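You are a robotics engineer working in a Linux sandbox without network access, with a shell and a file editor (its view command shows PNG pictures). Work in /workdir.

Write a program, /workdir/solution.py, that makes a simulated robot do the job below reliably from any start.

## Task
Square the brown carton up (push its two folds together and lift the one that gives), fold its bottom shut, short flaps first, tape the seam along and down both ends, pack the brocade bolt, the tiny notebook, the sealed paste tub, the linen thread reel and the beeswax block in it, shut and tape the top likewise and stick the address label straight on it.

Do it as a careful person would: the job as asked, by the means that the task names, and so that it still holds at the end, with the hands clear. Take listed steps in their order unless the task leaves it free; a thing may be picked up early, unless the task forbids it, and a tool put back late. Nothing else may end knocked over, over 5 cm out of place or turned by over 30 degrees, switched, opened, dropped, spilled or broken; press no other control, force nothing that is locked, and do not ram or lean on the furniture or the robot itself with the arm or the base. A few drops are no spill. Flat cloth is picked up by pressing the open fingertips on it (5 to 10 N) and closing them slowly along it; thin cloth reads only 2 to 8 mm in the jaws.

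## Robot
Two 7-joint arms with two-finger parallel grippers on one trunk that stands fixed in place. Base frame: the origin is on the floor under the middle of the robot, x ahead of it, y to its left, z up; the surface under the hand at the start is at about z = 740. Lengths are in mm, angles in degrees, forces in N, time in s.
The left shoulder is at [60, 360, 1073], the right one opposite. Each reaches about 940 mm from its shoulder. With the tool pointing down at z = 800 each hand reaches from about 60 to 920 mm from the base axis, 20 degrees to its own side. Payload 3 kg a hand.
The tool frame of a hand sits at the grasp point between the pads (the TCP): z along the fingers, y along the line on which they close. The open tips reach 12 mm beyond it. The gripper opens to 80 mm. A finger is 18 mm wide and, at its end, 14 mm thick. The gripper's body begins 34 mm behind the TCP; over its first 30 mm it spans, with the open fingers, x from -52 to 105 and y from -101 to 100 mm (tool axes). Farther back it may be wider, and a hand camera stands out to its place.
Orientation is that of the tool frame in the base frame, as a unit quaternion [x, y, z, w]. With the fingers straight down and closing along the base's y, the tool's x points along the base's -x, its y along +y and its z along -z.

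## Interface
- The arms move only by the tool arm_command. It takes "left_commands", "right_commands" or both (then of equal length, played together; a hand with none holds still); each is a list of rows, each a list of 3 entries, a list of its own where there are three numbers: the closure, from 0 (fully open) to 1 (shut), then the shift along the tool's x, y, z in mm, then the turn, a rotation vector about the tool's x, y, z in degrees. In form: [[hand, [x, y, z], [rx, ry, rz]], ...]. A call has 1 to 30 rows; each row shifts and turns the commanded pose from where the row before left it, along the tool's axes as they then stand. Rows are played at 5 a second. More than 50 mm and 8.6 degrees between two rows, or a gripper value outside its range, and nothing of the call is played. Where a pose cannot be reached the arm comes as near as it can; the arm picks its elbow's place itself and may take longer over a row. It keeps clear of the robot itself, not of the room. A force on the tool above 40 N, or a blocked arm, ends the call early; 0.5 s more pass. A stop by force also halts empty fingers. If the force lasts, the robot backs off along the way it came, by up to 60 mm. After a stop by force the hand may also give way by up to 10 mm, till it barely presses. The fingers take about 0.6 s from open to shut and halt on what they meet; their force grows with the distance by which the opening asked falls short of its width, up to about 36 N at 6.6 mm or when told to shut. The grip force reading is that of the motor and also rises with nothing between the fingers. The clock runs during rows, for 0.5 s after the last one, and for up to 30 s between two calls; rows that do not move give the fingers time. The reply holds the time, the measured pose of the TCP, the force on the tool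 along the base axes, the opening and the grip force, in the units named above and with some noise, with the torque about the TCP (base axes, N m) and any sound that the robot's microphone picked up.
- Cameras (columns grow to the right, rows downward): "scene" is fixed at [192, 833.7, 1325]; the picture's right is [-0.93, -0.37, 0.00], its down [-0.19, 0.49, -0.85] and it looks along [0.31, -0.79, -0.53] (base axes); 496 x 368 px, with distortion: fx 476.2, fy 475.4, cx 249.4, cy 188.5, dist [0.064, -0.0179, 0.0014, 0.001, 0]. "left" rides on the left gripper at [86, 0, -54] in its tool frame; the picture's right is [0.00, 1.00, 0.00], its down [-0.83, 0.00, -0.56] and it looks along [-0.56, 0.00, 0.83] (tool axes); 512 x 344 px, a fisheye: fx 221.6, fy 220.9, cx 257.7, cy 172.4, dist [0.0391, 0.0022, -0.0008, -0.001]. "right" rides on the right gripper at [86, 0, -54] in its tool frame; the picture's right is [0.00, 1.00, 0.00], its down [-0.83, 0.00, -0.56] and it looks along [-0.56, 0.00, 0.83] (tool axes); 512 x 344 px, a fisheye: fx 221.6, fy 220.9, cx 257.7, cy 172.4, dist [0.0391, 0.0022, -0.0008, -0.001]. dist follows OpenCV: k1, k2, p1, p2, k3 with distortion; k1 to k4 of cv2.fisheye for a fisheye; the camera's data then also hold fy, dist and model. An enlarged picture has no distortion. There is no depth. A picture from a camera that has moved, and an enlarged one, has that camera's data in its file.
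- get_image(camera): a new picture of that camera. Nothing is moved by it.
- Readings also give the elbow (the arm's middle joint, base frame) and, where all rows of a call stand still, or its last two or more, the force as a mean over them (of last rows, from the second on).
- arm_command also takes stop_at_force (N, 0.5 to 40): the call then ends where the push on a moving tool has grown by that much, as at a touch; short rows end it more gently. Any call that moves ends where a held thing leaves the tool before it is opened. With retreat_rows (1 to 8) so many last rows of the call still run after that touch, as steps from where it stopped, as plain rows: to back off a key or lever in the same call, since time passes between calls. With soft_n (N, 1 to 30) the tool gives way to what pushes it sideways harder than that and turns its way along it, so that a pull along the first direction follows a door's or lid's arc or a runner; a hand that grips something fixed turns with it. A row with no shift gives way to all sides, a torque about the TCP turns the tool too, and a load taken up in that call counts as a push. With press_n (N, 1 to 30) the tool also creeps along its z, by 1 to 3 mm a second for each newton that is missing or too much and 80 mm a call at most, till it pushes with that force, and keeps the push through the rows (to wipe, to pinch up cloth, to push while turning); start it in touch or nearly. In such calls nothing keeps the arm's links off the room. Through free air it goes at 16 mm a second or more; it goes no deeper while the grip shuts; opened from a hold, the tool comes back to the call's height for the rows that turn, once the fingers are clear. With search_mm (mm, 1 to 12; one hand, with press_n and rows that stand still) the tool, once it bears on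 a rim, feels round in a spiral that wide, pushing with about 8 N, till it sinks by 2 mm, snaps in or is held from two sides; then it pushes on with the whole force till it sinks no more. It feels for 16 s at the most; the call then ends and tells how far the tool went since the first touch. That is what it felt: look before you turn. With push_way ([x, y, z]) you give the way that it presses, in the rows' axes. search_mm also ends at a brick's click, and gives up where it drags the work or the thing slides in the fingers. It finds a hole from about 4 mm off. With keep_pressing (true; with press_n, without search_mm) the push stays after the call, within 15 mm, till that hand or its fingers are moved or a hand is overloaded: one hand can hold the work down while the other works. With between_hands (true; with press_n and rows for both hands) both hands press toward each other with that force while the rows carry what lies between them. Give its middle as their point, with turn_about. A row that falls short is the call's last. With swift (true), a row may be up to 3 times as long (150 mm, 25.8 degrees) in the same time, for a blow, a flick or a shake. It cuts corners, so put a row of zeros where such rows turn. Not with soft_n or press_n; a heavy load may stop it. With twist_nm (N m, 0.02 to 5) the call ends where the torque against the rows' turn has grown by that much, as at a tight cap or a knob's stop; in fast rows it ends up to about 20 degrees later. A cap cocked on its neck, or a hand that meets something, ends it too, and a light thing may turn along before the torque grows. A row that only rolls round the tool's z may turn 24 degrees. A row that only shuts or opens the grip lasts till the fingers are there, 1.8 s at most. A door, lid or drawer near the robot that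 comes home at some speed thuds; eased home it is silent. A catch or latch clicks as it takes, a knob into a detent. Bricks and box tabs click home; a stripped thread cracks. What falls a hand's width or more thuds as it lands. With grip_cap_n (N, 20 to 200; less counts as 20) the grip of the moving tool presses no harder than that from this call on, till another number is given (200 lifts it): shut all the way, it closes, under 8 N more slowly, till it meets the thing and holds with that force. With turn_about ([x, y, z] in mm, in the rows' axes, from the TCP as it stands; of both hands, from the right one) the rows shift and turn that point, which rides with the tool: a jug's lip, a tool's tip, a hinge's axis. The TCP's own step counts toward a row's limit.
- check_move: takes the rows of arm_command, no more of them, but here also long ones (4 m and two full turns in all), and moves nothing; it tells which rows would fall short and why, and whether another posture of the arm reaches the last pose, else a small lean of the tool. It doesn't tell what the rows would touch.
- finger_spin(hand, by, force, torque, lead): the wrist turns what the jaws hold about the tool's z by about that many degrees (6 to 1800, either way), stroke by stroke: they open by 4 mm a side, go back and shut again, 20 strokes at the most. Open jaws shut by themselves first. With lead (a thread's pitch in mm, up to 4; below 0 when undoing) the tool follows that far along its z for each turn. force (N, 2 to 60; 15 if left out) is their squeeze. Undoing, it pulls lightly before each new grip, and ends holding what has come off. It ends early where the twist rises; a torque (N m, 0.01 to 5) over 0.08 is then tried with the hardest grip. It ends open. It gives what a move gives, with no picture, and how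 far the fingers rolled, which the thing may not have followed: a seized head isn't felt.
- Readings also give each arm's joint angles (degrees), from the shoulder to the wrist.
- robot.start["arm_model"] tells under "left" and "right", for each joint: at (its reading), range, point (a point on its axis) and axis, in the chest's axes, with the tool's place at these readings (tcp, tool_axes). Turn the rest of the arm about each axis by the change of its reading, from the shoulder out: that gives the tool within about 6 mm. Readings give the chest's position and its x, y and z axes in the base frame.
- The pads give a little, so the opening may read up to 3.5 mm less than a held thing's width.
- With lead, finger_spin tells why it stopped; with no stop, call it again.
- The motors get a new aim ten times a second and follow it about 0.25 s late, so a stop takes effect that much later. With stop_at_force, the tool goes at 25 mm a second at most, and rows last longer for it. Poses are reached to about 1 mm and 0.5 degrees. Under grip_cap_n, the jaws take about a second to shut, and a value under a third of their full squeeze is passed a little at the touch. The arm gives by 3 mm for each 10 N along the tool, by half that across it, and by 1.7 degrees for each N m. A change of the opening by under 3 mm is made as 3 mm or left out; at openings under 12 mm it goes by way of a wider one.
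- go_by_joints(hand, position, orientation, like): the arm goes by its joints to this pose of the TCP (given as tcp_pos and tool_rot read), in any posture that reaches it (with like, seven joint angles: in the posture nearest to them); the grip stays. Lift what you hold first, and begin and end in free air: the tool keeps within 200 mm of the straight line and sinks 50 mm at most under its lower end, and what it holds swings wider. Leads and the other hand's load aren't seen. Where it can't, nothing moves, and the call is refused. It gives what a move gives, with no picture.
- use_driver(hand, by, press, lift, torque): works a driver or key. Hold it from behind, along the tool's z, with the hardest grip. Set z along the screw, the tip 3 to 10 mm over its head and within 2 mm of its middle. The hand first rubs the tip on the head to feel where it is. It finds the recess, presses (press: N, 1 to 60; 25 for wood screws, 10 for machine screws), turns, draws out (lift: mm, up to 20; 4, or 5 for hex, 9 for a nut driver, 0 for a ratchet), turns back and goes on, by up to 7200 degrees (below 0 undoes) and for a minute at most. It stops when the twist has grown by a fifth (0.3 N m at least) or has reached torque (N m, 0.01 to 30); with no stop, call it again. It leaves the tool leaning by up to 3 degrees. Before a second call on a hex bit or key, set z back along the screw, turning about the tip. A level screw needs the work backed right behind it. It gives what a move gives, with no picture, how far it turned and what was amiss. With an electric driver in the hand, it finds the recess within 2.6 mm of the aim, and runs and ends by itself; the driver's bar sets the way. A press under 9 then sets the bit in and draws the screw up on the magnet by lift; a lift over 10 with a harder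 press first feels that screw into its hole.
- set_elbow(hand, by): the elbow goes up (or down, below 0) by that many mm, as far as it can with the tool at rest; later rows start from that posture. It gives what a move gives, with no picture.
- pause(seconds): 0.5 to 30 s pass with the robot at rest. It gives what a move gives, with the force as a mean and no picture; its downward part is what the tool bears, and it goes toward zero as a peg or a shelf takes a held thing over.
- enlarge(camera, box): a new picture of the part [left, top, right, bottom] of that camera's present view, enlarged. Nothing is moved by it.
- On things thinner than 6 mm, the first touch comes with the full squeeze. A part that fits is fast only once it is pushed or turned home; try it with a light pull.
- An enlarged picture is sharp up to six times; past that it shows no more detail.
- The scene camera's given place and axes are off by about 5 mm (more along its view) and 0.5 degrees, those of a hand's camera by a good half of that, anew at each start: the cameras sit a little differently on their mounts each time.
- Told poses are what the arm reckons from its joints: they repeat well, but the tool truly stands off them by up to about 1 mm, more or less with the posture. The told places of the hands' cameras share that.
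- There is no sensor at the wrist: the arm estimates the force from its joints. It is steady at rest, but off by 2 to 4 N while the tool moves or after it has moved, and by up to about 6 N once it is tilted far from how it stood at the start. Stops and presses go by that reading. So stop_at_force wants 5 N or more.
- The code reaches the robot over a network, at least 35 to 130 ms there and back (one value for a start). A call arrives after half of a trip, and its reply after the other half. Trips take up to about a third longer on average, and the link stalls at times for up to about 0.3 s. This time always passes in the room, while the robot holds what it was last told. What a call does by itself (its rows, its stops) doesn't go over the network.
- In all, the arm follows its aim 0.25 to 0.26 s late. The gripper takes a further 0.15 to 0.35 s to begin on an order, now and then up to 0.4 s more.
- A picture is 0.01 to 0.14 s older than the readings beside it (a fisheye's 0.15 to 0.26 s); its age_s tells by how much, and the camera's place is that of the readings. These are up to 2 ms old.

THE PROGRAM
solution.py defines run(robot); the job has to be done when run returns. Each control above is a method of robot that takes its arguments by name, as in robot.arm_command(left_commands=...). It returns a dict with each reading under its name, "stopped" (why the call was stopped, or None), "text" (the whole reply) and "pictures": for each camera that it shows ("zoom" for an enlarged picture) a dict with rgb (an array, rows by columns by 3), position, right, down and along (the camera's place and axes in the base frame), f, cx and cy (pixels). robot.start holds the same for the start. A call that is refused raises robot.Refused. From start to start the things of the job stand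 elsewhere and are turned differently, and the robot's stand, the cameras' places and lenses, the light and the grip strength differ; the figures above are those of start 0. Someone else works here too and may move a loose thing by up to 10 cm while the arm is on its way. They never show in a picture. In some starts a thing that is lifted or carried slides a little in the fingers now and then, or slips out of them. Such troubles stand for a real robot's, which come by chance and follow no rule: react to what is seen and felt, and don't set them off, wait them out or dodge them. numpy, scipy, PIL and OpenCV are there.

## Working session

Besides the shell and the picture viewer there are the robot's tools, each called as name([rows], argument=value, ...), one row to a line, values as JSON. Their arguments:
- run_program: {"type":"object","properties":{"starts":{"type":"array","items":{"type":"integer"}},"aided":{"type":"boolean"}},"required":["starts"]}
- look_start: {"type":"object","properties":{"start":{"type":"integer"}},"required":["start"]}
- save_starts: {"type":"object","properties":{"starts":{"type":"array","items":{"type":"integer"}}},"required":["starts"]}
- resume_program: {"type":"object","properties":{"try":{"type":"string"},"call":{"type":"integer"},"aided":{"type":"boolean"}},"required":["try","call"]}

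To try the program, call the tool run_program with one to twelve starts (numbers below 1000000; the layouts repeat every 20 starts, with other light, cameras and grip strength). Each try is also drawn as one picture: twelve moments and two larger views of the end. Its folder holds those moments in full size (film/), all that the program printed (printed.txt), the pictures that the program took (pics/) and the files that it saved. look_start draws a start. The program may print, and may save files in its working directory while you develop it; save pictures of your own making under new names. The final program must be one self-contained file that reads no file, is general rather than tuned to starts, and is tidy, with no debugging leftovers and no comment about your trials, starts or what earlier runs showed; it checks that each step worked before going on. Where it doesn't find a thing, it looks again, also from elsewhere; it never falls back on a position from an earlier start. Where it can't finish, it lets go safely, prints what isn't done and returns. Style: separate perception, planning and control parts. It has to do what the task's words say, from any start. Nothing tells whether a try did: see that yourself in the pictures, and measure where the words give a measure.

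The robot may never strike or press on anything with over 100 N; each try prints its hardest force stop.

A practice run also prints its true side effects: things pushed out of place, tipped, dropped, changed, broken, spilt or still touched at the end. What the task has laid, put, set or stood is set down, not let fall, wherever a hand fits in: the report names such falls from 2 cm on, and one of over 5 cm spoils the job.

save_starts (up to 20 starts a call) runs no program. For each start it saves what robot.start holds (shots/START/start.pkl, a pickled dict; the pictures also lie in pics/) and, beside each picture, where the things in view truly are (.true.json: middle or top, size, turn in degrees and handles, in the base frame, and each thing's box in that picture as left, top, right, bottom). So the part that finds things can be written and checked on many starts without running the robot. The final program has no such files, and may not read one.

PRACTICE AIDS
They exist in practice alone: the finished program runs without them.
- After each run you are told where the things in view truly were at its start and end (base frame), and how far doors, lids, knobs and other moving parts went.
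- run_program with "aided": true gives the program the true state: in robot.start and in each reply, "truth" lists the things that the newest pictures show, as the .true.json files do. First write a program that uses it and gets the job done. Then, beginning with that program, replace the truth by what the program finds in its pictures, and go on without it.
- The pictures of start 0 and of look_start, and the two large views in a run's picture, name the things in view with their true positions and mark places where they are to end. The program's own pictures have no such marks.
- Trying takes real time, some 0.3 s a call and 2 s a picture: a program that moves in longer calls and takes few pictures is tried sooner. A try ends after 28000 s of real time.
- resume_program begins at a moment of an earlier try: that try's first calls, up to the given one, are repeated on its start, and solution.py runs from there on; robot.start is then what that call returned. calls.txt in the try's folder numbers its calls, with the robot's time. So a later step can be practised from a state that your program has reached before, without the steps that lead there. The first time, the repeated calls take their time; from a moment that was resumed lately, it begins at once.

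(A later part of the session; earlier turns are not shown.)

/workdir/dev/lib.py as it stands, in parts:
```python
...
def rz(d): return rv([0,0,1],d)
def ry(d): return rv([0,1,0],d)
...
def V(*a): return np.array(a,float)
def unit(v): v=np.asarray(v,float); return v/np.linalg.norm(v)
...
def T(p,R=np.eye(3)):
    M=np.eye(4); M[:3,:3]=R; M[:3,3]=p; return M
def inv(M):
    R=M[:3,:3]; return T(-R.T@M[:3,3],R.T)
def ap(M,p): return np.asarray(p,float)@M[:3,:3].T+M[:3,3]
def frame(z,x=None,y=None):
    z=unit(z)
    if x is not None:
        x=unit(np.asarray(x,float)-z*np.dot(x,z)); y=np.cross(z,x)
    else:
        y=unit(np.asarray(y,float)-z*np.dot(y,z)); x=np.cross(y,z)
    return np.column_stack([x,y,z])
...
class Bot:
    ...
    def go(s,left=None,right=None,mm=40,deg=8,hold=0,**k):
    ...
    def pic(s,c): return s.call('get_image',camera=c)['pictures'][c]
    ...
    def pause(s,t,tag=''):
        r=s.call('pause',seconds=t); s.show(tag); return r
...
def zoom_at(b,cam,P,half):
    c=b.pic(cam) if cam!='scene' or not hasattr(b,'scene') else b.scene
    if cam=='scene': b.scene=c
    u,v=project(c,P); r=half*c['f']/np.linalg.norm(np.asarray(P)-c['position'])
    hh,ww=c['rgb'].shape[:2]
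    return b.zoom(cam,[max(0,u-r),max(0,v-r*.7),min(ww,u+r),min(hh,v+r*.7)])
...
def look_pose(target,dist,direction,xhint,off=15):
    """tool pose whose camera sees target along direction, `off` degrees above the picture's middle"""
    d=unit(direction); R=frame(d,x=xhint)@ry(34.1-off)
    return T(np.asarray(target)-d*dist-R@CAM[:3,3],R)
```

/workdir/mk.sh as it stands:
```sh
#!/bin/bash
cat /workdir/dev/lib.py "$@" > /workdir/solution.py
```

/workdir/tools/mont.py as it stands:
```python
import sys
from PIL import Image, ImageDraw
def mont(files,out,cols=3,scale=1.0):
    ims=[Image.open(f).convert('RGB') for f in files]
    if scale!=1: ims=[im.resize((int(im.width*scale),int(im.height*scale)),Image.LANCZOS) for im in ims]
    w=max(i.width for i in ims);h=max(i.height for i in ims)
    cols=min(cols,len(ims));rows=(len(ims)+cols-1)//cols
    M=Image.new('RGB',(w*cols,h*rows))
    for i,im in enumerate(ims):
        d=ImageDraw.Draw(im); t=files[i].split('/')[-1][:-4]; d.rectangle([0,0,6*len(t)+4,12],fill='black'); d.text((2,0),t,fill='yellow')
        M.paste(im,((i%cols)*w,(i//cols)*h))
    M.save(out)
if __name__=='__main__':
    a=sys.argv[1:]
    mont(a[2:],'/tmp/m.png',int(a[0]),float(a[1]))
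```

run_program(starts=[8], aided=true)

```text
start 8: the program ran to its end; ended at 27 s after 20 calls; force stops 0; side effects: none; picture: runs/005_start8/film.png
truly, at the start (base frame, mm): brown carton middle [559.0, 103.0, 742.0], turned -85.0 degrees; brocade bolt middle [663.0, 420.0, 758.0], turned -89.0 degrees; brown carton inside top [514.0, 99.0, 818.0], turned -85.0 degrees; tiny notebook middle [707.0, 324.0, 755.0], turned -95.0 degrees; sealed paste tub middle [602.0, 326.0, 765.0], turned -91.0 degrees; linen thread reel middle [496.0, 323.0, 765.0], turned -91.0 degrees; beeswax block middle [523.0, 418.0, 756.0], turned -83.0 degrees; address label middle [614.0, -414.0, 821.0], turned -95.0 degrees; brown carton back bottom flap middle [482.0, -54.0, 751.0], turned to 0.0 degrees (shut 90.0, open 0.0); brown carton right bottom flap middle [489.0, -89.0, 744.0], turned to -0.0 degrees (shut 90.0, open 0.0); brown carton back wall middle [571.0, -47.0, 751.0], turned to 178.0 degrees (shut 90.0, open 0.0); goods board middle [597.0, 376.0, 743.0], turned -91.0 degrees; brown carton front bottom flap middle [470.0, 96.0, 742.0], turned to 0.0 degrees (shut 90.0, open 0.0); brown carton back top flap middle [659.0, -40.0, 751.0], turned to 0.0 degrees (shut 90.0, open 0.0); brown carton left bottom flap middle [471.0, 131.0, 748.0], turned to 0.0 degrees (shut 90.0, open 0.0); brown carton left wall middle [556.0, 138.0, 748.0], turned to 2.0 degrees (shut 90.0, open 0.0)
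truly, at the end (base frame, mm): brown carton middle [557.0, 102.0, 742.0], turned -85.0 degrees; brocade bolt middle [663.0, 420.0, 758.0], turned -89.0 degrees; brown carton inside top [513.0, 98.0, 818.0], turned -85.0 degrees; tiny notebook middle [707.0, 324.0, 755.0], turned -95.0 degrees; sealed paste tub middle [602.0, 326.0, 765.0], turned -91.0 degrees; linen thread reel middle [496.0, 323.0, 765.0], turned -91.0 degrees; beeswax block middle [523.0, 418.0, 756.0], turned -83.0 degrees; address label middle [614.0, -414.0, 821.0], turned -95.0 degrees; brown carton left wall middle [555.0, 137.0, 748.0], turned to 2.0 degrees (shut 90.0, open 0.0); brown carton left top flap middle [639.0, 144.0, 748.0], turned to 0.2 degrees (shut 90.0, open 0.0); brown carton left bottom flap middle [470.0, 130.0, 748.0], turned to 0.2 degrees (shut 90.0, open 0.0); brown carton back wall middle [570.0, -47.0, 751.0], turned to 178.0 degrees (shut 90.0, open 0.0); brown carton front top flap middle [646.0, 110.0, 742.0], turned to 0.0 degrees (shut 90.0, open 0.0); brown carton front bottom flap middle [469.0, 95.0, 742.0], turned to 0.0 degrees (shut 90.0, open 0.0); red tape gun middle [637.0, -262.0, 775.0], turned -5.0 degrees; brown carton right bottom flap middle [488.0, -89.0, 744.0], turned to -0.0 degrees (shut 90.0, open 0.0)
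truly, parts that move: brown carton back bottom flap turns from 90 (shut) to 0 (open) degrees: 0 at the start, 0 to 0 on the way, 0 at the end; brown carton right bottom flap turns from 90 (shut) to 0 (open) degrees: -0 at the start, -0 to -0 on the way, -0 at the end; brown carton back wall turns from 90 (shut) to 0 (open) degrees: 178 at the start, 178 to 178 on the way, 178 at the end; brown carton front bottom flap turns from 90 (shut) to 0 (open) degrees: 0 at the start, 0 to 0 on the way, 0 at the end; brown carton back top flap turns from 90 (shut) to 0 (open) degrees: 0 at the start, 0 to 0 on the way, 0 at the end; brown carton left bottom flap turns from 90 (shut) to 0 (open) degrees: 0 at the start, 0 to 0.2 on the way, 0.2 at the end; brown carton left wall turns from 90 (shut) to 0 (open) degrees: 2 at the start, 2 to 2 on the way, 2 at the end; brown carton left top flap turns from 90 (shut) to 0 (open) degrees: 0 at the start, 0 to 0.2 on the way, 0.2 at the end
_bottom=0.0 left_top=0.0 left_wall=2.0 right_bottom=-0.0 {'centre': [558.0, 106.0, 748.0], 'yaw': -85.0, 'tilt': 3, 'n': 9}
#10 15 t=15 | L p[548.1 225.3 752.6] e[-0.4  2.8 -0.4] F[-1.3  9.4  0.9] o0.0 | R p[ 581.5 -159.4  787.3] e[-0.2 -3.5 -0.3] F[ 1.2 -7.   0.3] o0.0
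    back_bottom=0.0(old) back_top=0.0 back_wall=178.0 front_bottom=0.0 left_bottom=0.0 left_top=0.0 left_wall=2.0 right_bottom=-0.0 {'centre': [558.0, 107.0, 752.0], 'yaw': -85.0, 'tilt': 5, 'n': 10}
#11 20 t=16 | L p[547.9 226.5 752.6] e[-0.6  4.  -0.4] F[-1.5 11.7  1.1] o0.0 | R p[ 581.9 -156.8  799.7] e[ 0.6 -4.8 -0.4] F[ 0.5 -9.9 -0.8] o0.0
    back_bottom=0.0(old) back_top=0.0 back_wall=178.0 front_bottom=0.0 front_top=0.0 left_bottom=0.0 left_top=0.0 left_wall=2.0 right_bottom=-0.0 {'centre': [558.0, 109.0, 755.0], 'yaw': -85.0, 'tilt': 7, 'n': 11}
#12 30 t=18 | L p[548.  229.6 752.5] e[-0.5  7.1 -0.5] F[-1.8 17.9  1.9] o0.0 | R p[ 582.1 -149.9  824.4] e[ 1.8 -8.9  0.6] F[  0.8 -18.9   3.1] o0.0
    back_bottom=0.0(old) back_top=0.0 back_wall=178.0 front_bottom=0.0 front_top=0.0 left_bottom=0.0 left_top=0.0 left_wall=2.0 right_bottom=-0.0 {'centre': [558.0, 112.0, 762.0], 'yaw': -85.0, 'tilt': 11, 'n': 12}
#13 40 t=21 | L p[548.1 234.3 752.4] e[-0.4 11.8 -0.6] F[-2.1 27.9  2.7] o0.0 | R p[ 582.2 -139.9  846.8] e[  3.2 -13.9   1.6] F[  1.5 -30.5   7. ] o0.0
    back_bottom=0.0(old) back_top=0.0 back_wall=178.0 front_bottom=0.0 front_top=0.0 left_bottom=0.0 left_top=0.0 left_wall=2.0 right_bottom=-0.0 {'centre': [557.0, 118.0, 769.0], 'yaw': -85.0, 'tilt': 15, 'n': 13}
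    back_bottom=0.0(old) back_top=0.0 back_wall=178.0 front_bottom=0.0 front_top=0.0 left_bottom=0.0 left_top=0.0 left_wall=2.0 right_bottom=-0.0 {'centre': [557.0, 118.0, 769.0], 'yaw': -85.0, 'tilt': 15, 'n': 14}
#17 rel t=23 | L p[548.2 222.2 752.7] e[-0.3 -0.3 -0.3] F[1.3 1.  0.4] o0.0 | R p[ 581.6 -155.9  845. ] e[-0.1  0.  -0.2] F[-0.9  2.9 -1.1] o0.0
    back_bottom=0.0(old) back_top=0.0 back_wall=178.0 front_bottom=0.0 front_top=0.0 left_bottom=0.2 left_top=0.2 left_wall=2.0 right_bottom=-0.0 {'centre': [557.0, 102.0, 742.0], 'yaw': -85.0, 'tilt': 0, 'n': 17}
#18  t=27 | L p[548.2 222.3 752.7] e[-0.3 -0.2 -0.3] F[1.2 1.1 0.4] o0.0 | R p[ 581.6 -155.9  844.9] e[-0.1  0.  -0.3] F[-0.9  3.  -1. ] o0.0
    back_bottom=0.0(old) back_top=0.0(old) back_wall=178.0 front_bottom=0.0 front_top=0.0 left_bottom=0.2 left_top=0.2 left_wall=2.0 right_bottom=-0.0 {'centre': [557.0, 102.0, 742.0], 'yaw': -85.0, 'tilt': 0, 'n': 19}
```

```bash
cd /workdir; cut -c1-260 runs/005_start8/printed.txt | head -24; python3 tools/mont.py 2 1.3 runs/005_start8/pics/*_zoom.png
```

```text
#1  t=4 | L p[547.3 232.9 752.5] e[-0.4  0.4 -0.5] F[ 0.3 -0.6  0.2] o0.0 | R p[ 583.5 -176.2  754.3] e[ 0.1 -0.3  0.3] F[ 0.5  1.5 -1.9] o0.0
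#2  t=5 | L p[548.1 222.5 752.6] e[-0.4 -0.  -0.4] F[-0.5  1.1  0.5] o0.0 | R p[ 582.6 -168.7  754.4] e[-0.2  0.3  0.4] F[-0.7 -0.3 -1.6] o0.0
    back_bottom=0.0(old) back_top=0.0 back_wall=178.0 front_bottom=0.0 left_bottom=0.0 left_top=0.0 left_wall=2.0 right_bottom=-0.0 {'centre': [559.0, 103.0, 742.0], 'yaw': -85.0, 'tilt': 0, 'n': 3}
#4  t=7 | L p[548.2 222.5 752.7] e[-0.3 -0.  -0.3] F[-0.5  1.2  0.4] o0.0 | R p[ 582.8 -166.   754.4] e[ 0.3 -0.   0.4] F[-1.3  1.4 -0.2] o0.0
    back_bottom=0.0(old) back_top=0.0 back_wall=178.0 front_bottom=0.0 left_bottom=0.0 left_top=0.0 left_wall=2.0 right_bottom=-0.0 {'centre': [559.0, 103.0, 742.0], 'yaw': -85.0, 'tilt': 0, 'n': 4}
#5  t=8 | L p[548.2 222.8 752.7] e[-0.3  0.3 -0.3] F[-0.5  2.3  0.5] o0.0 | R p[ 582.3 -164.3  753.8] e[-0.1 -0.3 -0.2] F[-1.5 -0.3  0.4] o0.0
    back_bottom=0.0(old) back_top=0.0 back_wall=178.0 front_bottom=0.0 left_bottom=0.0 left_top=0.0 left_wall=2.0 right_bottom=-0.0 {'centre': [558.0, 104.0, 742.0], 'yaw': -85.0, 'tilt': 0, 'n': 5}
#6  t=9 | L p[548.1 223.3 752.6] e[-0.4  0.8 -0.4] F[-0.9  4.4  0.4] o0.0 | R p[ 582.  -163.3  753.7] e[-0.2 -1.3 -0.3] F[-1.9 -2.9  0.6] o0.0
    back_bottom=0.0(old) back_top=0.0 back_wall=178.0 front_bottom=0.0 left_bottom=0.0 left_top=0.0 left_wall=2.0 right_bottom=-0.0 {'centre': [558.0, 105.0, 742.0], 'yaw': -85.0, 'tilt': 0, 'n': 6}
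#7  t=10 | L p[547.9 224.1 752.5] e[-0.6  1.6 -0.5] F[-1.3  5.8  0.9] o0.0 | R p[ 582.7 -162.7  753.9] e[ 0.7 -2.7 -0.1] F[-2.4 -4.3  0.9] o0.0
    back_bottom=0.0(old) back_top=0.0 back_wall=178.0 front_bottom=0.0 left_bottom=0.0 left_top=0.0 left_wall=2.0 right_bottom=-0.0 {'centre': [558.0, 106.0, 742.0], 'yaw': -85.0, 'tilt': 0, 'n': 7}
#8 5 t=12 | L p[548.  224.2 752.5] e[-0.5  1.7 -0.5] F[-1.   6.1  0.5] o0.0 | R p[ 581.5 -162.6  760.8] e[-0.5 -2.2 -1. ] F[ 0.3 -2.6 -2.8] o0.0
    back_bottom=0.0(old) back_top=0.0 back_wall=178.0 front_bottom=0.0 left_bottom=0.0 left_top=0.0 left_wall=2.0 right_bottom=-0.0 {'centre': [558.0, 106.0, 744.0], 'yaw': -85.0, 'tilt': 1, 'n': 8}
#9 10 t=13 | L p[548.2 224.7 752.5] e[-0.3  2.2 -0.5] F[-1.2  7.2  0.7] o0.0 | R p[ 581.7 -161.4  774. ] e[-0.2 -2.7 -0.8] F[-0.5 -6.6 -2.1] o0.0
    back_bottom=0.0(old) back_top=0.0 back_wall=178.0 front_bottom=0.0 left_bottom=0.0 left_top=0.0 left_wall=2.0 right_bottom=-0.0 {'centre': [558.0, 106.0, 748.0], 'yaw': -85.0, 'tilt': 3, 'n': 9}
#10 15 t=15 | L p[548.1 225.3 752.6] e[-0.4  2.8 -0.4] F[-1.3  9.4  0.9] o0.0 | R p[ 581.5 -159.4  787.3] e[-0.2 -3.5 -0.3] F[ 1.2 -7.   0.3] o0.0
    back_bottom=0.0(old) back_top=0.0 back_wall=178.0 front_bottom=0.0 left_bottom=0.0 left_top=0.0 left_wall=2.0 right_bottom=-0.0 {'centre': [558.0, 107.0, 752.0], 'yaw': -85.0, 'tilt': 5, 'n': 10}
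#11 20 t=16 | L p[547.9 226.5 752.6] e[-0.6  4.  -0.4] F[-1.5 11.7  1.1] o0.0 | R p[ 581.9 -156.8  799.7] e[ 0.6 -4.8 -0.4] F[ 0.5 -9.9 -0.8] o0.0
    back_bottom=0.0(old) back_top=0.0 back_wall=178.0 front_bottom=0.0 front_top=0.0 left_bottom=0.0 left_top=0.0 left_wall=2.0 right_bottom=-0.0 {'centre': [558.0, 109.0, 755.0], 'yaw': -85.0, 'tilt': 7, 'n': 11}
#12 30 t=18 | L p[548.  229.6 752.5] e[-0.5  7.1 -0.5] F[-1.8 17.9  1.9] o0.0 | R p[ 582.1 -149.9  824.4] e[ 1.8 -8.9  0.6] F[  0.8 -18.9   3.1] o0.0
    back_bottom=0.0(old) back_top=0.0 back_wall=178.0 front_bottom=0.0 front_top=0.0 left_bottom=0.0 left_top=0.0 left_wall=2.0 right_bottom=-0.0 {'centre': [558.0, 112.0, 762.0], 'yaw': -85.0, 'tilt': 11, 'n': 12}
#13 40 t=21 | L p[548.1 234.3 752.4] e[-0.4 11.8 -0.6] F[-2.1 27.9  2.7] o0.0 | R p[ 582.2 -139.9  846.8] e[  3.2 -13.9   1.6] F[  1.5 -30.5   7. ] o0.0
    back_bottom=0.0(old) back_top=0.0 back_wall=178.0 front_bottom=0.0 front_top=0.0 left_bottom=0.0 left_top=0.0 left_wall=2.0 right_bottom=-0.0 {'centre': [557.0, 118.0, 769.0], 'yaw': -85.0, 'tilt': 15, 'n': 13}
    back_bottom=0.0(old) back_top=0.0 back_wall=178.0 front_bottom=0.0 front_top=0.0 left_bottom=0.0 left_top=0.0 left_wall=2.0 right_bottom=-0.0 {'centre': [557.0, 118.0, 769.0], 'yaw': -85.0, 'tilt': 15, 'n': 14}
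```

View /tmp/m.png

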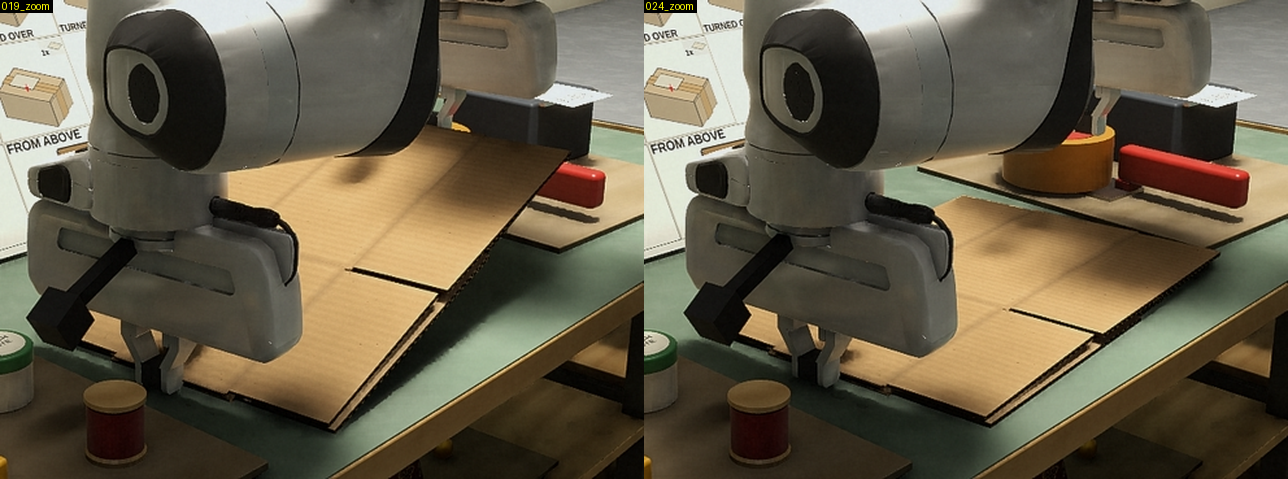

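```bash
cd /workdir; cat > dev/e4.py <<'E'
def run(robot):
    b=Bot(robot)
    t=b.truth['brown carton']; C=T([t['centre'][0],t['centre'][1],740],rz(t['yaw']))  # x=u, y=w
    RL=frame([0,0,-1],x=[-1,0,0])
    def L(u,z,w=0,tilt=0): return C@T([u,w,z],ry(-tilt)@RL)
    w=C[:3,1]
    b.go(left=look_pose(ap(C,[-110,-50,5]),190,C[:3,0]*.6+w*.6+V(0,0,-.55),[0,0,1],off=-5),gl=0) if 0 else None
    b.go(left=[L(-130,150),L(-130,13)],right=[L(280,150),L(280,14)],gl=1,gr=1,hold=2)
    b.go(left=L(-120,12),right=L(270,14),mm=5,hold=2)
    b.pic('scene'); zoom_at(b,'scene',ap(C,[-110,0,5]),60)
    zoom_at(b,'left',ap(C,[-110,0,5]),30); zoom_at(b,'right',ap(C,[260,0,5]),30)
    def short():
        t=b.truth; print('      wall',t['brown carton left wall']['now'],'tilt',t['brown carton']['tilt'],t['brown carton']['centre'])
    for zl,tl,zr,tr,d in ((11,0,14,0,12),(11,0,17,0,12),(11,0,19,0,12),(11,-6,17,-10,12),(11,0,14,10,12),(11,0,14,-20,12)):
        print('variant',zl,tl,zr,tr,d)
        b.go(left=L(-121,zl,0,tl),right=L(274,zr,0,tr),mm=10,hold=1,quiet=True)
        def A(a,k): return L(110+150*math.cos(math.radians(a))+9-k,zr+150*(math.sin(math.radians(a))-math.sin(math.radians(2))),0,tr)
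        b.go(left=L(-119+d/2,zl,0,tl),right=A(2,d/2),mm=3,hold=2); short()
        for a in (4,7):
            b.go(right=A(a,d/2),mm=3,hold=2); short()
        if b.truth['brown carton left wall']['now']>3: 
            for a in (12,20,30):
                b.go(right=A(a,d/2),mm=3,hold=2); short()
            break
        b.go(right=A(2,d/2),mm=5,quiet=True)
E
./mk.sh dev/e4.py
```

```text
(no output)
```

run_program(starts=[8], aided=true)

```text
start 8: the program ran to its end; ended at 19 s after 16 calls; force stops 0; side effects: kit carton right is still touched; kit carton back is still touched; kit carton left is still touched; picture: runs/006_start8/film.png
truly, at the start (base frame, mm): brown carton middle [559.0, 103.0, 742.0], turned -85.0 degrees; brocade bolt middle [663.0, 420.0, 758.0], turned -89.0 degrees; brown carton inside top [514.0, 99.0, 818.0], turned -85.0 degrees; tiny notebook middle [707.0, 324.0, 755.0], turned -95.0 degrees; sealed paste tub middle [602.0, 326.0, 765.0], turned -91.0 degrees; linen thread reel middle [496.0, 323.0, 765.0], turned -91.0 degrees; beeswax block middle [523.0, 418.0, 756.0], turned -83.0 degrees; address label middle [614.0, -414.0, 821.0], turned -95.0 degrees; brown carton back bottom flap middle [482.0, -54.0, 751.0], turned to 0.0 degrees (shut 90.0, open 0.0); brown carton right bottom flap middle [489.0, -89.0, 744.0], turned to -0.0 degrees (shut 90.0, open 0.0); brown carton back wall middle [571.0, -47.0, 751.0], turned to 178.0 degrees (shut 90.0, open 0.0); goods board middle [597.0, 376.0, 743.0], turned -91.0 degrees; brown carton front bottom flap middle [470.0, 96.0, 742.0], turned to 0.0 degrees (shut 90.0, open 0.0); brown carton back top flap middle [659.0, -40.0, 751.0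], turned to 0.0 degrees (shut 90.0, open 0.0); brown carton left bottom flap middle [471.0, 131.0, 748.0], turned to 0.0 degrees (shut 90.0, open 0.0); brown carton left wall middle [556.0, 138.0, 748.0], turned to 2.0 degrees (shut 90.0, open 0.0)
truly, at the end (base frame, mm): brown carton middle [556.0, 103.0, 742.0], turned -85.0 degrees; brocade bolt middle [663.0, 420.0, 758.0], turned -89.0 degrees; brown carton inside top [512.0, 98.0, 819.0], turned -85.0 degrees; tiny notebook middle [707.0, 324.0, 755.0], turned -95.0 degrees; sealed paste tub middle [602.0, 326.0, 765.0], turned -91.0 degrees; linen thread reel middle [496.0, 323.0, 765.0], turned -91.0 degrees; beeswax block middle [523.0, 418.0, 756.0], turned -83.0 degrees; address label middle [614.0, -414.0, 821.0], turned -95.0 degrees; brown carton left wall middle [552.0, 147.0, 782.0], turned to 28.5 degrees (shut 90.0, open 0.0); brown carton right wall middle [573.0, -74.0, 777.0], turned to 28.5 degrees (shut 90.0, open 0.0); brown carton left top flap middle [637.0, 155.0, 782.0], turned to 0.0 degrees (shut 90.0, open 0.0); brown carton back wall middle [569.0, -29.0, 817.0], turned to 151.5 degrees (shut 90.0, open 0.0); brown carton left bottom flap middle [468.0, 140.0, 782.0], turned to 0.0 degrees (shut 90.0, open 0.0); brown carton right bottom flap middle [488.0, -81.0, 777.0], turned to -0.0 degrees (shut 90.0, open 0.0); brown carton front top flap middle [645.0, 111.0, 742.0], turned to 0.0 degrees (shut 90.0, open 0.0); brown carton back top flap middle [657.0, -20.0, 817.0], turned to 0.0 degrees (shut 90.0, open 0.0)
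truly, parts that move: brown carton back bottom flap turns from 90 (shut) to 0 (open) degrees: 0 at the start, 0 to 0 on the way, 0 at the end; brown carton right bottom flap turns from 90 (shut) to 0 (open) degrees: -0 at the start, -0 to -0 on the way, -0 at the end; brown carton back wall turns from 90 (shut) to 0 (open) degrees: 178 at the start, 151.5 to 178 on the way, 151.5 at the end; brown carton front bottom flap turns from 90 (shut) to 0 (open) degrees: 0 at the start, 0 to 0 on the way, 0 at the end; brown carton back top flap turns from 90 (shut) to 0 (open) degrees: 0 at the start, 0 to 0 on the way, 0 at the end; brown carton left bottom flap turns from 90 (shut) to 0 (open) degrees: 0 at the start, 0 to 0 on the way, 0 at the end; brown carton left wall turns from 90 (shut) to 0 (open) degrees: 2 at the start, 2 to 28.5 on the way, 28.5 at the end; brown carton left top flap turns from 90 (shut) to 0 (open) degrees: 0 at the start, 0 to 0 on the way, 0 at the end
#1  t=4 | L p[547.2 232.9 752.8] e[-0.5  0.4 -0.2] F[ 0.2 -0.9  0.5] o0.0 | R p[ 582.9 -176.5  754. ] e[-0.5 -0.6  0. ] F[ 0.   1.  -1.6] o0.0
#2  t=6 | L p[547.7 222.7 752.3] e[-0.8  0.2  0.3] F[-0.2  1.3  0.3] o0.0 | R p[ 582.8 -166.3  754.3] e[ 0.3 -0.3  0.3] F[-1.4 -0.9 -1.6] o0.0
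variant 11 0 14 0 12
#11  t=9 | L p[549.  221.4 752.2] e[-0.2  5.8  1.2] F[-1.2 13.9  4.6] o0.0 | R p[ 583.2 -165.1  753.5] e[ 1.3 -6.2 -0.5] F[ -0.9 -13.1   0.8] o0.0
      wall 2.0 tilt 0 [557.0, 103.0, 742.0]
#12  t=10 | L p[549.  221.1 752.2] e[-0.2  5.5  1.2] F[-1.1 13.4  4.5] o0.0 | R p[ 583.2 -165.4  758.3] e[ 1.3 -6.8 -0.9] F[ -1.  -11.3  -0.8] o0.0
      wall 2.0 tilt 1 [557.0, 103.0, 744.0]
#13  t=12 | L p[549.  221.6 752.2] e[-0.2  6.   1.2] F[-1.3 14.3  4.4] o0.0 | R p[ 582.5 -164.6  766. ] e[ 0.7 -6.7 -1. ] F[  2.5 -12.2  -2.1] o0.0
      wall 4.3 tilt 0 [556.0, 103.0, 742.0]
#14  t=14 | L p[549.  221.7 752.2] e[-0.2  6.1  1.2] F[-1.4 15.   4.7] o0.0 | R p[ 582.6 -162.7  779.7] e[ 1.  -7.  -0.3] F[  1.1 -12.9  -0.4] o0.0
      wall 10.0 tilt 0 [556.0, 103.0, 742.0]
#15  t=16 | L p[548.9 221.9 752.2] e[-0.3  6.3  1.2] F[-1.6 15.6  4.6] o0.0 | R p[ 582.6 -158.   800.6] e[ 1.5 -8.   0.5] F[  1.6 -13.9   0.8] o0.0
      wall 17.9 tilt 0 [556.0, 103.0, 742.0]
#16  t=19 | L p[549.1 222.1 752.5] e[-0.1  6.5  1.5] F[-1.6 16.3  4.6] o0.0 | R p[ 582.3 -147.3  826. ] e[ 2.1 -8.3  2.2] F[  1.9 -15.8   5.6] o0.0
      wall 28.5 tilt 0 [556.0, 103.0, 742.0]
```

```bash
cd /workdir; D=$(ls -d runs/*/ | tail -1); cut -c1-200 $D/printed.txt | head -30; python3 tools/mont.py 3 1.2 $D/pics/*_zoom.png
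```

```text
#1  t=4 | L p[547.2 232.9 752.8] e[-0.5  0.4 -0.2] F[ 0.2 -0.9  0.5] o0.0 | R p[ 582.9 -176.5  754. ] e[-0.5 -0.6  0. ] F[ 0.   1.  -1.6] o0.0
#2  t=6 | L p[547.7 222.7 752.3] e[-0.8  0.2  0.3] F[-0.2  1.3  0.3] o0.0 | R p[ 582.8 -166.3  754.3] e[ 0.3 -0.3  0.3] F[-1.4 -0.9 -1.6] o0.0
variant 11 0 14 0 12
#11  t=9 | L p[549.  221.4 752.2] e[-0.2  5.8  1.2] F[-1.2 13.9  4.6] o0.0 | R p[ 583.2 -165.1  753.5] e[ 1.3 -6.2 -0.5] F[ -0.9 -13.1   0.8] o0.0
      wall 2.0 tilt 0 [557.0, 103.0, 742.0]
#12  t=10 | L p[549.  221.1 752.2] e[-0.2  5.5  1.2] F[-1.1 13.4  4.5] o0.0 | R p[ 583.2 -165.4  758.3] e[ 1.3 -6.8 -0.9] F[ -1.  -11.3  -0.8] o0.0
      wall 2.0 tilt 1 [557.0, 103.0, 744.0]
#13  t=12 | L p[549.  221.6 752.2] e[-0.2  6.   1.2] F[-1.3 14.3  4.4] o0.0 | R p[ 582.5 -164.6  766. ] e[ 0.7 -6.7 -1. ] F[  2.5 -12.2  -2.1] o0.0
      wall 4.3 tilt 0 [556.0, 103.0, 742.0]
#14  t=14 | L p[549.  221.7 752.2] e[-0.2  6.1  1.2] F[-1.4 15.   4.7] o0.0 | R p[ 582.6 -162.7  779.7] e[ 1.  -7.  -0.3] F[  1.1 -12.9  -0.4] o0.0
      wall 10.0 tilt 0 [556.0, 103.0, 742.0]
#15  t=16 | L p[548.9 221.9 752.2] e[-0.3  6.3  1.2] F[-1.6 15.6  4.6] o0.0 | R p[ 582.6 -158.   800.6] e[ 1.5 -8.   0.5] F[  1.6 -13.9   0.8] o0.0
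      wall 17.9 tilt 0 [556.0, 103.0, 742.0]
#16  t=19 | L p[549.1 222.1 752.5] e[-0.1  6.5  1.5] F[-1.6 16.3  4.6] o0.0 | R p[ 582.3 -147.3  826. ] e[ 2.1 -8.3  2.2] F[  1.9 -15.8   5.6] o0.0
      wall 28.5 tilt 0 [556.0, 103.0, 742.0]
```

View /tmp/m.png

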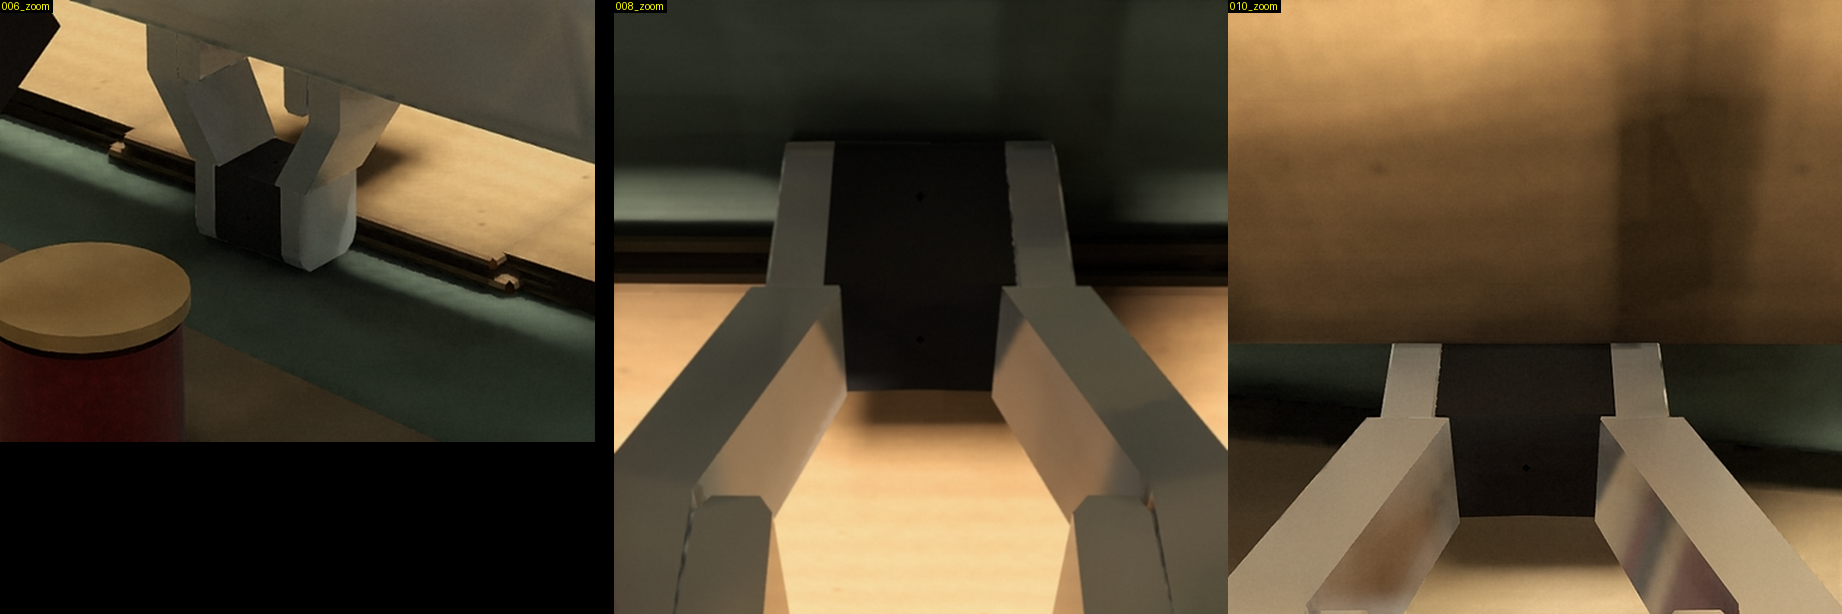

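```bash
cd /workdir; cat > dev/e5.py <<'E'
def run(robot):
    t0=time.time()
    b=Bot(robot)
    C=T([559,103,740],rz(-85))
    RL=frame([0,0,-1],x=[-1,0,0])
    def K(u,z,tilt,pt): 
        R=ry(-tilt)@RL; return C@T(V(u,0,z)-R@V(*pt),R)
    def short():
        t=b.truth; print('      wall',t['brown carton left wall']['now'],'tilt',t['brown carton']['tilt'],ap(inv(C),t['brown carton']['centre']),'real %.1f'%(time.time()-t0))
    def st(a,s,tl,tr,d):
        c,n=math.cos(math.radians(a)),math.sin(math.radians(a))
        P=V(110+150*c+3*n,3+150*n-3*c); dg=unit(P-V(-110,0))
        Lp=K(-110+s+d-4*n,0,tl,[-9,0,12]); Lp[2,3]=740.8+12*math.cos(math.radians(tl))+6*math.sin(math.radians(tl))
        return Lp,K(P[0]+s-d*dg[0],P[1]-d*dg[1],tr,[9,0,5])
    def mv(seq,tag=''):
        w=[st(*x) for x in seq]
        b.go(left=[x[0] for x in w],right=[x[1] for x in w],mm=10,deg=4,hold=2,tag=tag); short()
    short()
    mv([(32,15,0,3,6),(40,30,0,8,6)],'40')
    mv([(48,45,8,10,6)],'48')
    mv([(55,60,18,12,6),(60,70,25,14,6)],'60')
    mv([(50,70,25,14,3)],'50')
    mv([(40,70,25,14,1)],'40')
    mv([(30,70,25,14,0)],'30')
    mv([(40,70,25,14,2),(50,70,25,14,4),(60,70,25,14,6),(70,70,30,16,6)],'70')
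    mv([(80,70,32,18,6)],'80')
    mv([(90,70,32,20,6)],'90')
    b.pic('scene'); short()
    mv([(80,70,32,20,3)],'80')
    mv([(70,70,32,20,1)],'70')
    mv([(60,70,32,18,0)],'60')
    mv([(50,70,32,18,0)],'50')
    b.pause(5); short()
    b.pic('scene'); short()
E
./mk.sh dev/e5.py
```

```text
(no output)
```

resume_program(try="006_start8", call=16, aided=true)

```text
start 8: the program ran to its end; ended at 47 s after 16 calls; force stops 4, the hardest at 40 N; side effects: kit carton back is still touched; kit carton left is still touched; picture: runs/007_start8/film.png
truly, at the start (base frame, mm): brown carton middle [559.0, 103.0, 742.0], turned -85.0 degrees; brocade bolt middle [663.0, 420.0, 758.0], turned -89.0 degrees; brown carton inside top [514.0, 99.0, 818.0], turned -85.0 degrees; tiny notebook middle [707.0, 324.0, 755.0], turned -95.0 degrees; sealed paste tub middle [602.0, 326.0, 765.0], turned -91.0 degrees; linen thread reel middle [496.0, 323.0, 765.0], turned -91.0 degrees; beeswax block middle [523.0, 418.0, 756.0], turned -83.0 degrees; address label middle [614.0, -414.0, 821.0], turned -95.0 degrees; brown carton back bottom flap middle [482.0, -54.0, 751.0], turned to 0.0 degrees (shut 90.0, open 0.0); brown carton right bottom flap middle [489.0, -89.0, 744.0], turned to -0.0 degrees (shut 90.0, open 0.0); brown carton back wall middle [571.0, -47.0, 751.0], turned to 178.0 degrees (shut 90.0, open 0.0); goods board middle [597.0, 376.0, 743.0], turned -91.0 degrees; brown carton front bottom flap middle [470.0, 96.0, 742.0], turned to 0.0 degrees (shut 90.0, open 0.0); brown carton back top flap middle [659.0, -40.0, 751.0], turned to 0.0 degrees (shut 90.0, open 0.0); brown carton left bottom flap middle [471.0, 131.0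, 748.0], turned to 0.0 degrees (shut 90.0, open 0.0); brown carton left wall middle [556.0, 138.0, 748.0], turned to 2.0 degrees (shut 90.0, open 0.0)
truly, at the end (base frame, mm): brown carton middle [565.0, 37.0, 742.0], turned -84.0 degrees; brocade bolt middle [664.0, 423.0, 758.0], turned -89.0 degrees; brown carton inside top [520.0, 33.0, 818.0], turned -84.0 degrees; tiny notebook middle [707.0, 327.0, 755.0], turned -95.0 degrees; sealed paste tub middle [602.0, 329.0, 765.0], turned -91.0 degrees; linen thread reel middle [497.0, 326.0, 765.0], turned -91.0 degrees; beeswax block middle [524.0, 421.0, 756.0], turned -83.0 degrees; address label middle [614.0, -414.0, 821.0], turned -95.0 degrees; brown carton left wall middle [559.0, 96.0, 799.0], turned to 46.0 degrees (shut 90.0, open 0.0); brown carton right wall middle [582.0, -125.0, 796.0], turned to 46.0 degrees (shut 90.0, open 0.0); brown carton left top flap middle [643.0, 105.0, 799.0], turned to 0.0 degrees (shut 90.0, open 0.0); brown carton left bottom flap middle [474.0, 87.0, 799.0], turned to 0.0 degrees (shut 90.0, open 0.0); brown carton back wall middle [575.0, -66.0, 854.0], turned to 134.0 degrees (shut 90.0, open 0.0); brown carton right bottom flap middle [497.0, -134.0, 796.0], turned to -0.0 degrees (shut 90.0, open 0.0); red tape gun middle [637.0, -262.0, 775.0], turned -5.0 degrees; brown carton back bottom flap middle [487.0, -75.0, 854.0], turned to 0.0 degrees (shut 90.0, open 0.0)
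truly, parts that move: brown carton back bottom flap turns from 90 (shut) to 0 (open) degrees: 0 at the start, 0 to 0 on the way, 0 at the end; brown carton right bottom flap turns from 90 (shut) to 0 (open) degrees: -0 at the start, -0 to -0 on the way, -0 at the end; brown carton back wall turns from 90 (shut) to 0 (open) degrees: 178 at the start, 81.7 to 178 on the way, 134 at the end; brown carton front bottom flap turns from 90 (shut) to 0 (open) degrees: 0 at the start, 0 to 0 on the way, 0 at the end; brown carton back top flap turns from 90 (shut) to 0 (open) degrees: 0 at the start, 0 to 0 on the way, 0 at the end; brown carton left bottom flap turns from 90 (shut) to 0 (open) degrees: 0 at the start, 0 to 0 on the way, 0 at the end; brown carton left wall turns from 90 (shut) to 0 (open) degrees: 2 at the start, 2 to 98.3 on the way, 46 at the end; brown carton left top flap turns from 90 (shut) to 0 (open) degrees: 0 at the start, 0 to 0 on the way, 0 at the end
e from after the stop); the commanded pose is now the measured one
      wall 55.0 tilt 2 [58.1 -1.1  5. ] real 16.1
#4 50 t=25 | L p[555.2 160.4 754.9] e[0.8 4.3 0.7] F[ 1.4 12.9  2.2] o0.0 | R p[ 584.3 -181.8  864.3] e[ 0.6 -2.5  2.3] F[-0.9 -8.   5.9] o0.0
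      wall 48.4 tilt 2 [65.1 -1.7  6. ] real 21.1
#5 40 t=27 | L p[554.6 159.  755. ] e[0.4 1.4 0.8] F[1.7 6.9 2.6] o0.0 | R p[ 585.9 -200.3  844.4] e[ 0.5 -1.1  0.5] F[-1.  -1.2  2.7] o0.0
      wall 38.2 tilt 2 [66.1 -1.8  6. ] real 26.0
#6 30 t=28 | L p[554.5 158.2 755. ] e[0.3 0.2 0.8] F[1.6 4.8 3.3] o0.0 | R p[ 586.4 -214.7  822.9] e[-0.4  0.   0.5] F[-1.5  1.6  0.5] o0.0
      wall 28.1 tilt 2 [67.1 -1.9  6. ] real 30.5
#7 70 t=32 | L p[554.8 158.4 755.1] e[0.3 4.  0.9] F[ 0.3 13.6  2.7] o0.0 | R p[ 580.9 -134.1  896.4] e[ 1.3 -1.9  9. ] F[-1.8 -9.1 19.4] o0.0
      wall 71.5 tilt 3 [67.1 -1.9  7. ] real 41.0
#8 80 t=33 | L p[554.9 158.3 755.2] e[0.4 3.6 1. ] F[-0.5 13.5  1.8] o0.0 | R p[ 578.6 -106.8  904.7] e[ 1.2  0.3 10.1] F[-2.7 -4.2 19.4] o0.0
      wall 82.5 tilt 3 [67.1 -1.9  7. ] real 45.6
#9 90 t=35 | L p[555.2 158.7 755. ] e[0.7 3.9 0.8] F[ 0.1 12.9  2.1] o0.0 | R p[576.9 -80.1 907.1] e[1.8 1.  9.7] F[-0.4 -4.7 20.6] o0.0
      wall 98.3 tilt 3 [81.2 -1.1  8. ] real 50.9
      wall 98.3 tilt 3 [81.2 -1.1  8. ] real 51.7
#11 80 t=37 | L p[554.2 156.6 755. ] e[-0.  -1.1  0.8] F[1.4 0.1 2.8] o0.0 | R p[ 579.2 -108.   906.7] e[ 1.6  1.4 10.3] F[-0.6 -1.1 22. ] o0.0
      wall 84.4 tilt 0 [81.2 -1.1  2. ] real 58.8
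#12 70 t=38 | L p[553.9 158.5 755.1] e[-0.2 -1.   0.9] F[ 1.7 -0.2  3.1] o0.0 | R p[ 581.7 -137.   900.5] e[ 1.8 -0.9 10.3] F[-0.4 -5.8 21.6] o0.0
      wall 72.8 tilt 0 [81.2 -1.1  2. ] real 63.0
#13 60 t=39 | L p[554.1 159.7 755.6] e[ 0.1 -0.5  1.4] F[1.7 3.2 1.5] o0.0 | R p[ 581.  -145.3  892.8] e[-1.1 15.3 13.9] F[-0.1  0.9 -0.4] o0.0 STOP:stopped in row 3 (right hand): the force on the tool passed its limit at 40 N (the readings are from after the stop); the commanded pose is now the measured one
      wall 64.4 tilt 0 [68.1 -1.9  2. ] real 66.4
#14 50 t=41 | L p[554.  159.9 755.4] e[-0.   0.1  1.2] F[2.3 3.  5.4] o0.0 | R p[ 584.9 -182.6  864.7] e[ 1.  -1.   1.2] F[ 0.1 -3.8  3.8] o0.0
      wall 46.0 tilt 0 [66.3  0.2  2. ] real 72.3
#15  t=47 | L p[553.9 160.1 755.4] e[-0.1  0.3  1.2] F[1.8 3.6 5.5] o0.0 | R p[ 584.9 -182.4  864.7] e[ 1.  -0.8  1.2] F[ 0.1 -3.4  3.8] o0.0
      wall 46.0 tilt 0 [66.3  0.2  2. ] real 87.3
      wall 46.0 tilt 0 [66.3  0.2  2. ] real 88.2
```

```bash
cd /workdir; D=$(ls -d runs/*/ | tail -1); echo $D; cut -c1-200 $D/printed.txt | head -12; python3 tools/mont.py 2 1.5 $D/pics/*_scene.png
```

```text
runs/007_start8/
      wall 28.5 tilt 0 [-0.3 -3.   2. ] real 0.0
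#1 40 t=20 | L p[550.7 209.5 752.4] e[-0.8 21.3 -0.4] F[-0.8  6.   2.5] o5.4 | R p[ 583.8 -159.7  826.8] e[  2.2  -4.4 -14.9] F[ 0.  -5.5  0.8] o0.0 STOP:stopped in row 4 (left hand): the force on the
      wall 28.4 tilt 0 [12.9 -2.1  2. ] real 4.4
#2 48 t=22 | L p[552.2 184.  753.1] e[-0.5  8.7 -0.4] F[-0.7  2.1  0.7] o0.0 | R p[ 584.5 -161.4  861.2] e[ 2.8 -5.5  4.2] F[ 0.5 -1.1  0.3] o0.0 STOP:stopped in row 6 (left hand): the force on the to
      wall 44.3 tilt 0 [40.  -1.5  3. ] real 10.4
#3 60 t=24 | L p[554.9 167.1 754.4] e[ 0.3 13.6  0.2] F[0.3 3.3 1.5] o0.0 | R p[ 583.9 -160.7  876.9] e[ 2.3 -5.1  0.9] F[-0.2 -2.6  1.9] o0.0 STOP:stopped in row 6 (left hand): the force on the tool 
      wall 55.0 tilt 2 [58.1 -1.1  5. ] real 16.1
#4 50 t=25 | L p[555.2 160.4 754.9] e[0.8 4.3 0.7] F[ 1.4 12.9  2.2] o0.0 | R p[ 584.3 -181.8  864.3] e[ 0.6 -2.5  2.3] F[-0.9 -8.   5.9] o0.0
      wall 48.4 tilt 2 [65.1 -1.7  6. ] real 21.1
#5 40 t=27 | L p[554.6 159.  755. ] e[0.4 1.4 0.8] F[1.7 6.9 2.6] o0.0 | R p[ 585.9 -200.3  844.4] e[ 0.5 -1.1  0.5] F[-1.  -1.2  2.7] o0.0
      wall 38.2 tilt 2 [66.1 -1.8  6. ] real 26.0
#6 30 t=28 | L p[554.5 158.2 755. ] e[0.3 0.2 0.8] F[1.6 4.8 3.3] o0.0 | R p[ 586.4 -214.7  822.9] e[-0.4  0.   0.5] F[-1.5  1.6  0.5] o0.0
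```

```bash
cd /workdir; D=runs/007_start8; ls $D/film $D/pics; python3 tools/mont.py 4 1.0 $D/film/*.png
```

```text
runs/007_start8/film:
00_0s.png
01_6s.png
02_12s.png
03_19s.png
04_25s.png
05_32s.png
06_32s.png
07_35s.png
08_41s.png
09_47s.png
10_47s.png
11_47s.png

runs/007_start8/pics:
032_scene.json
032_scene.png
040_scene.json
040_scene.png
```

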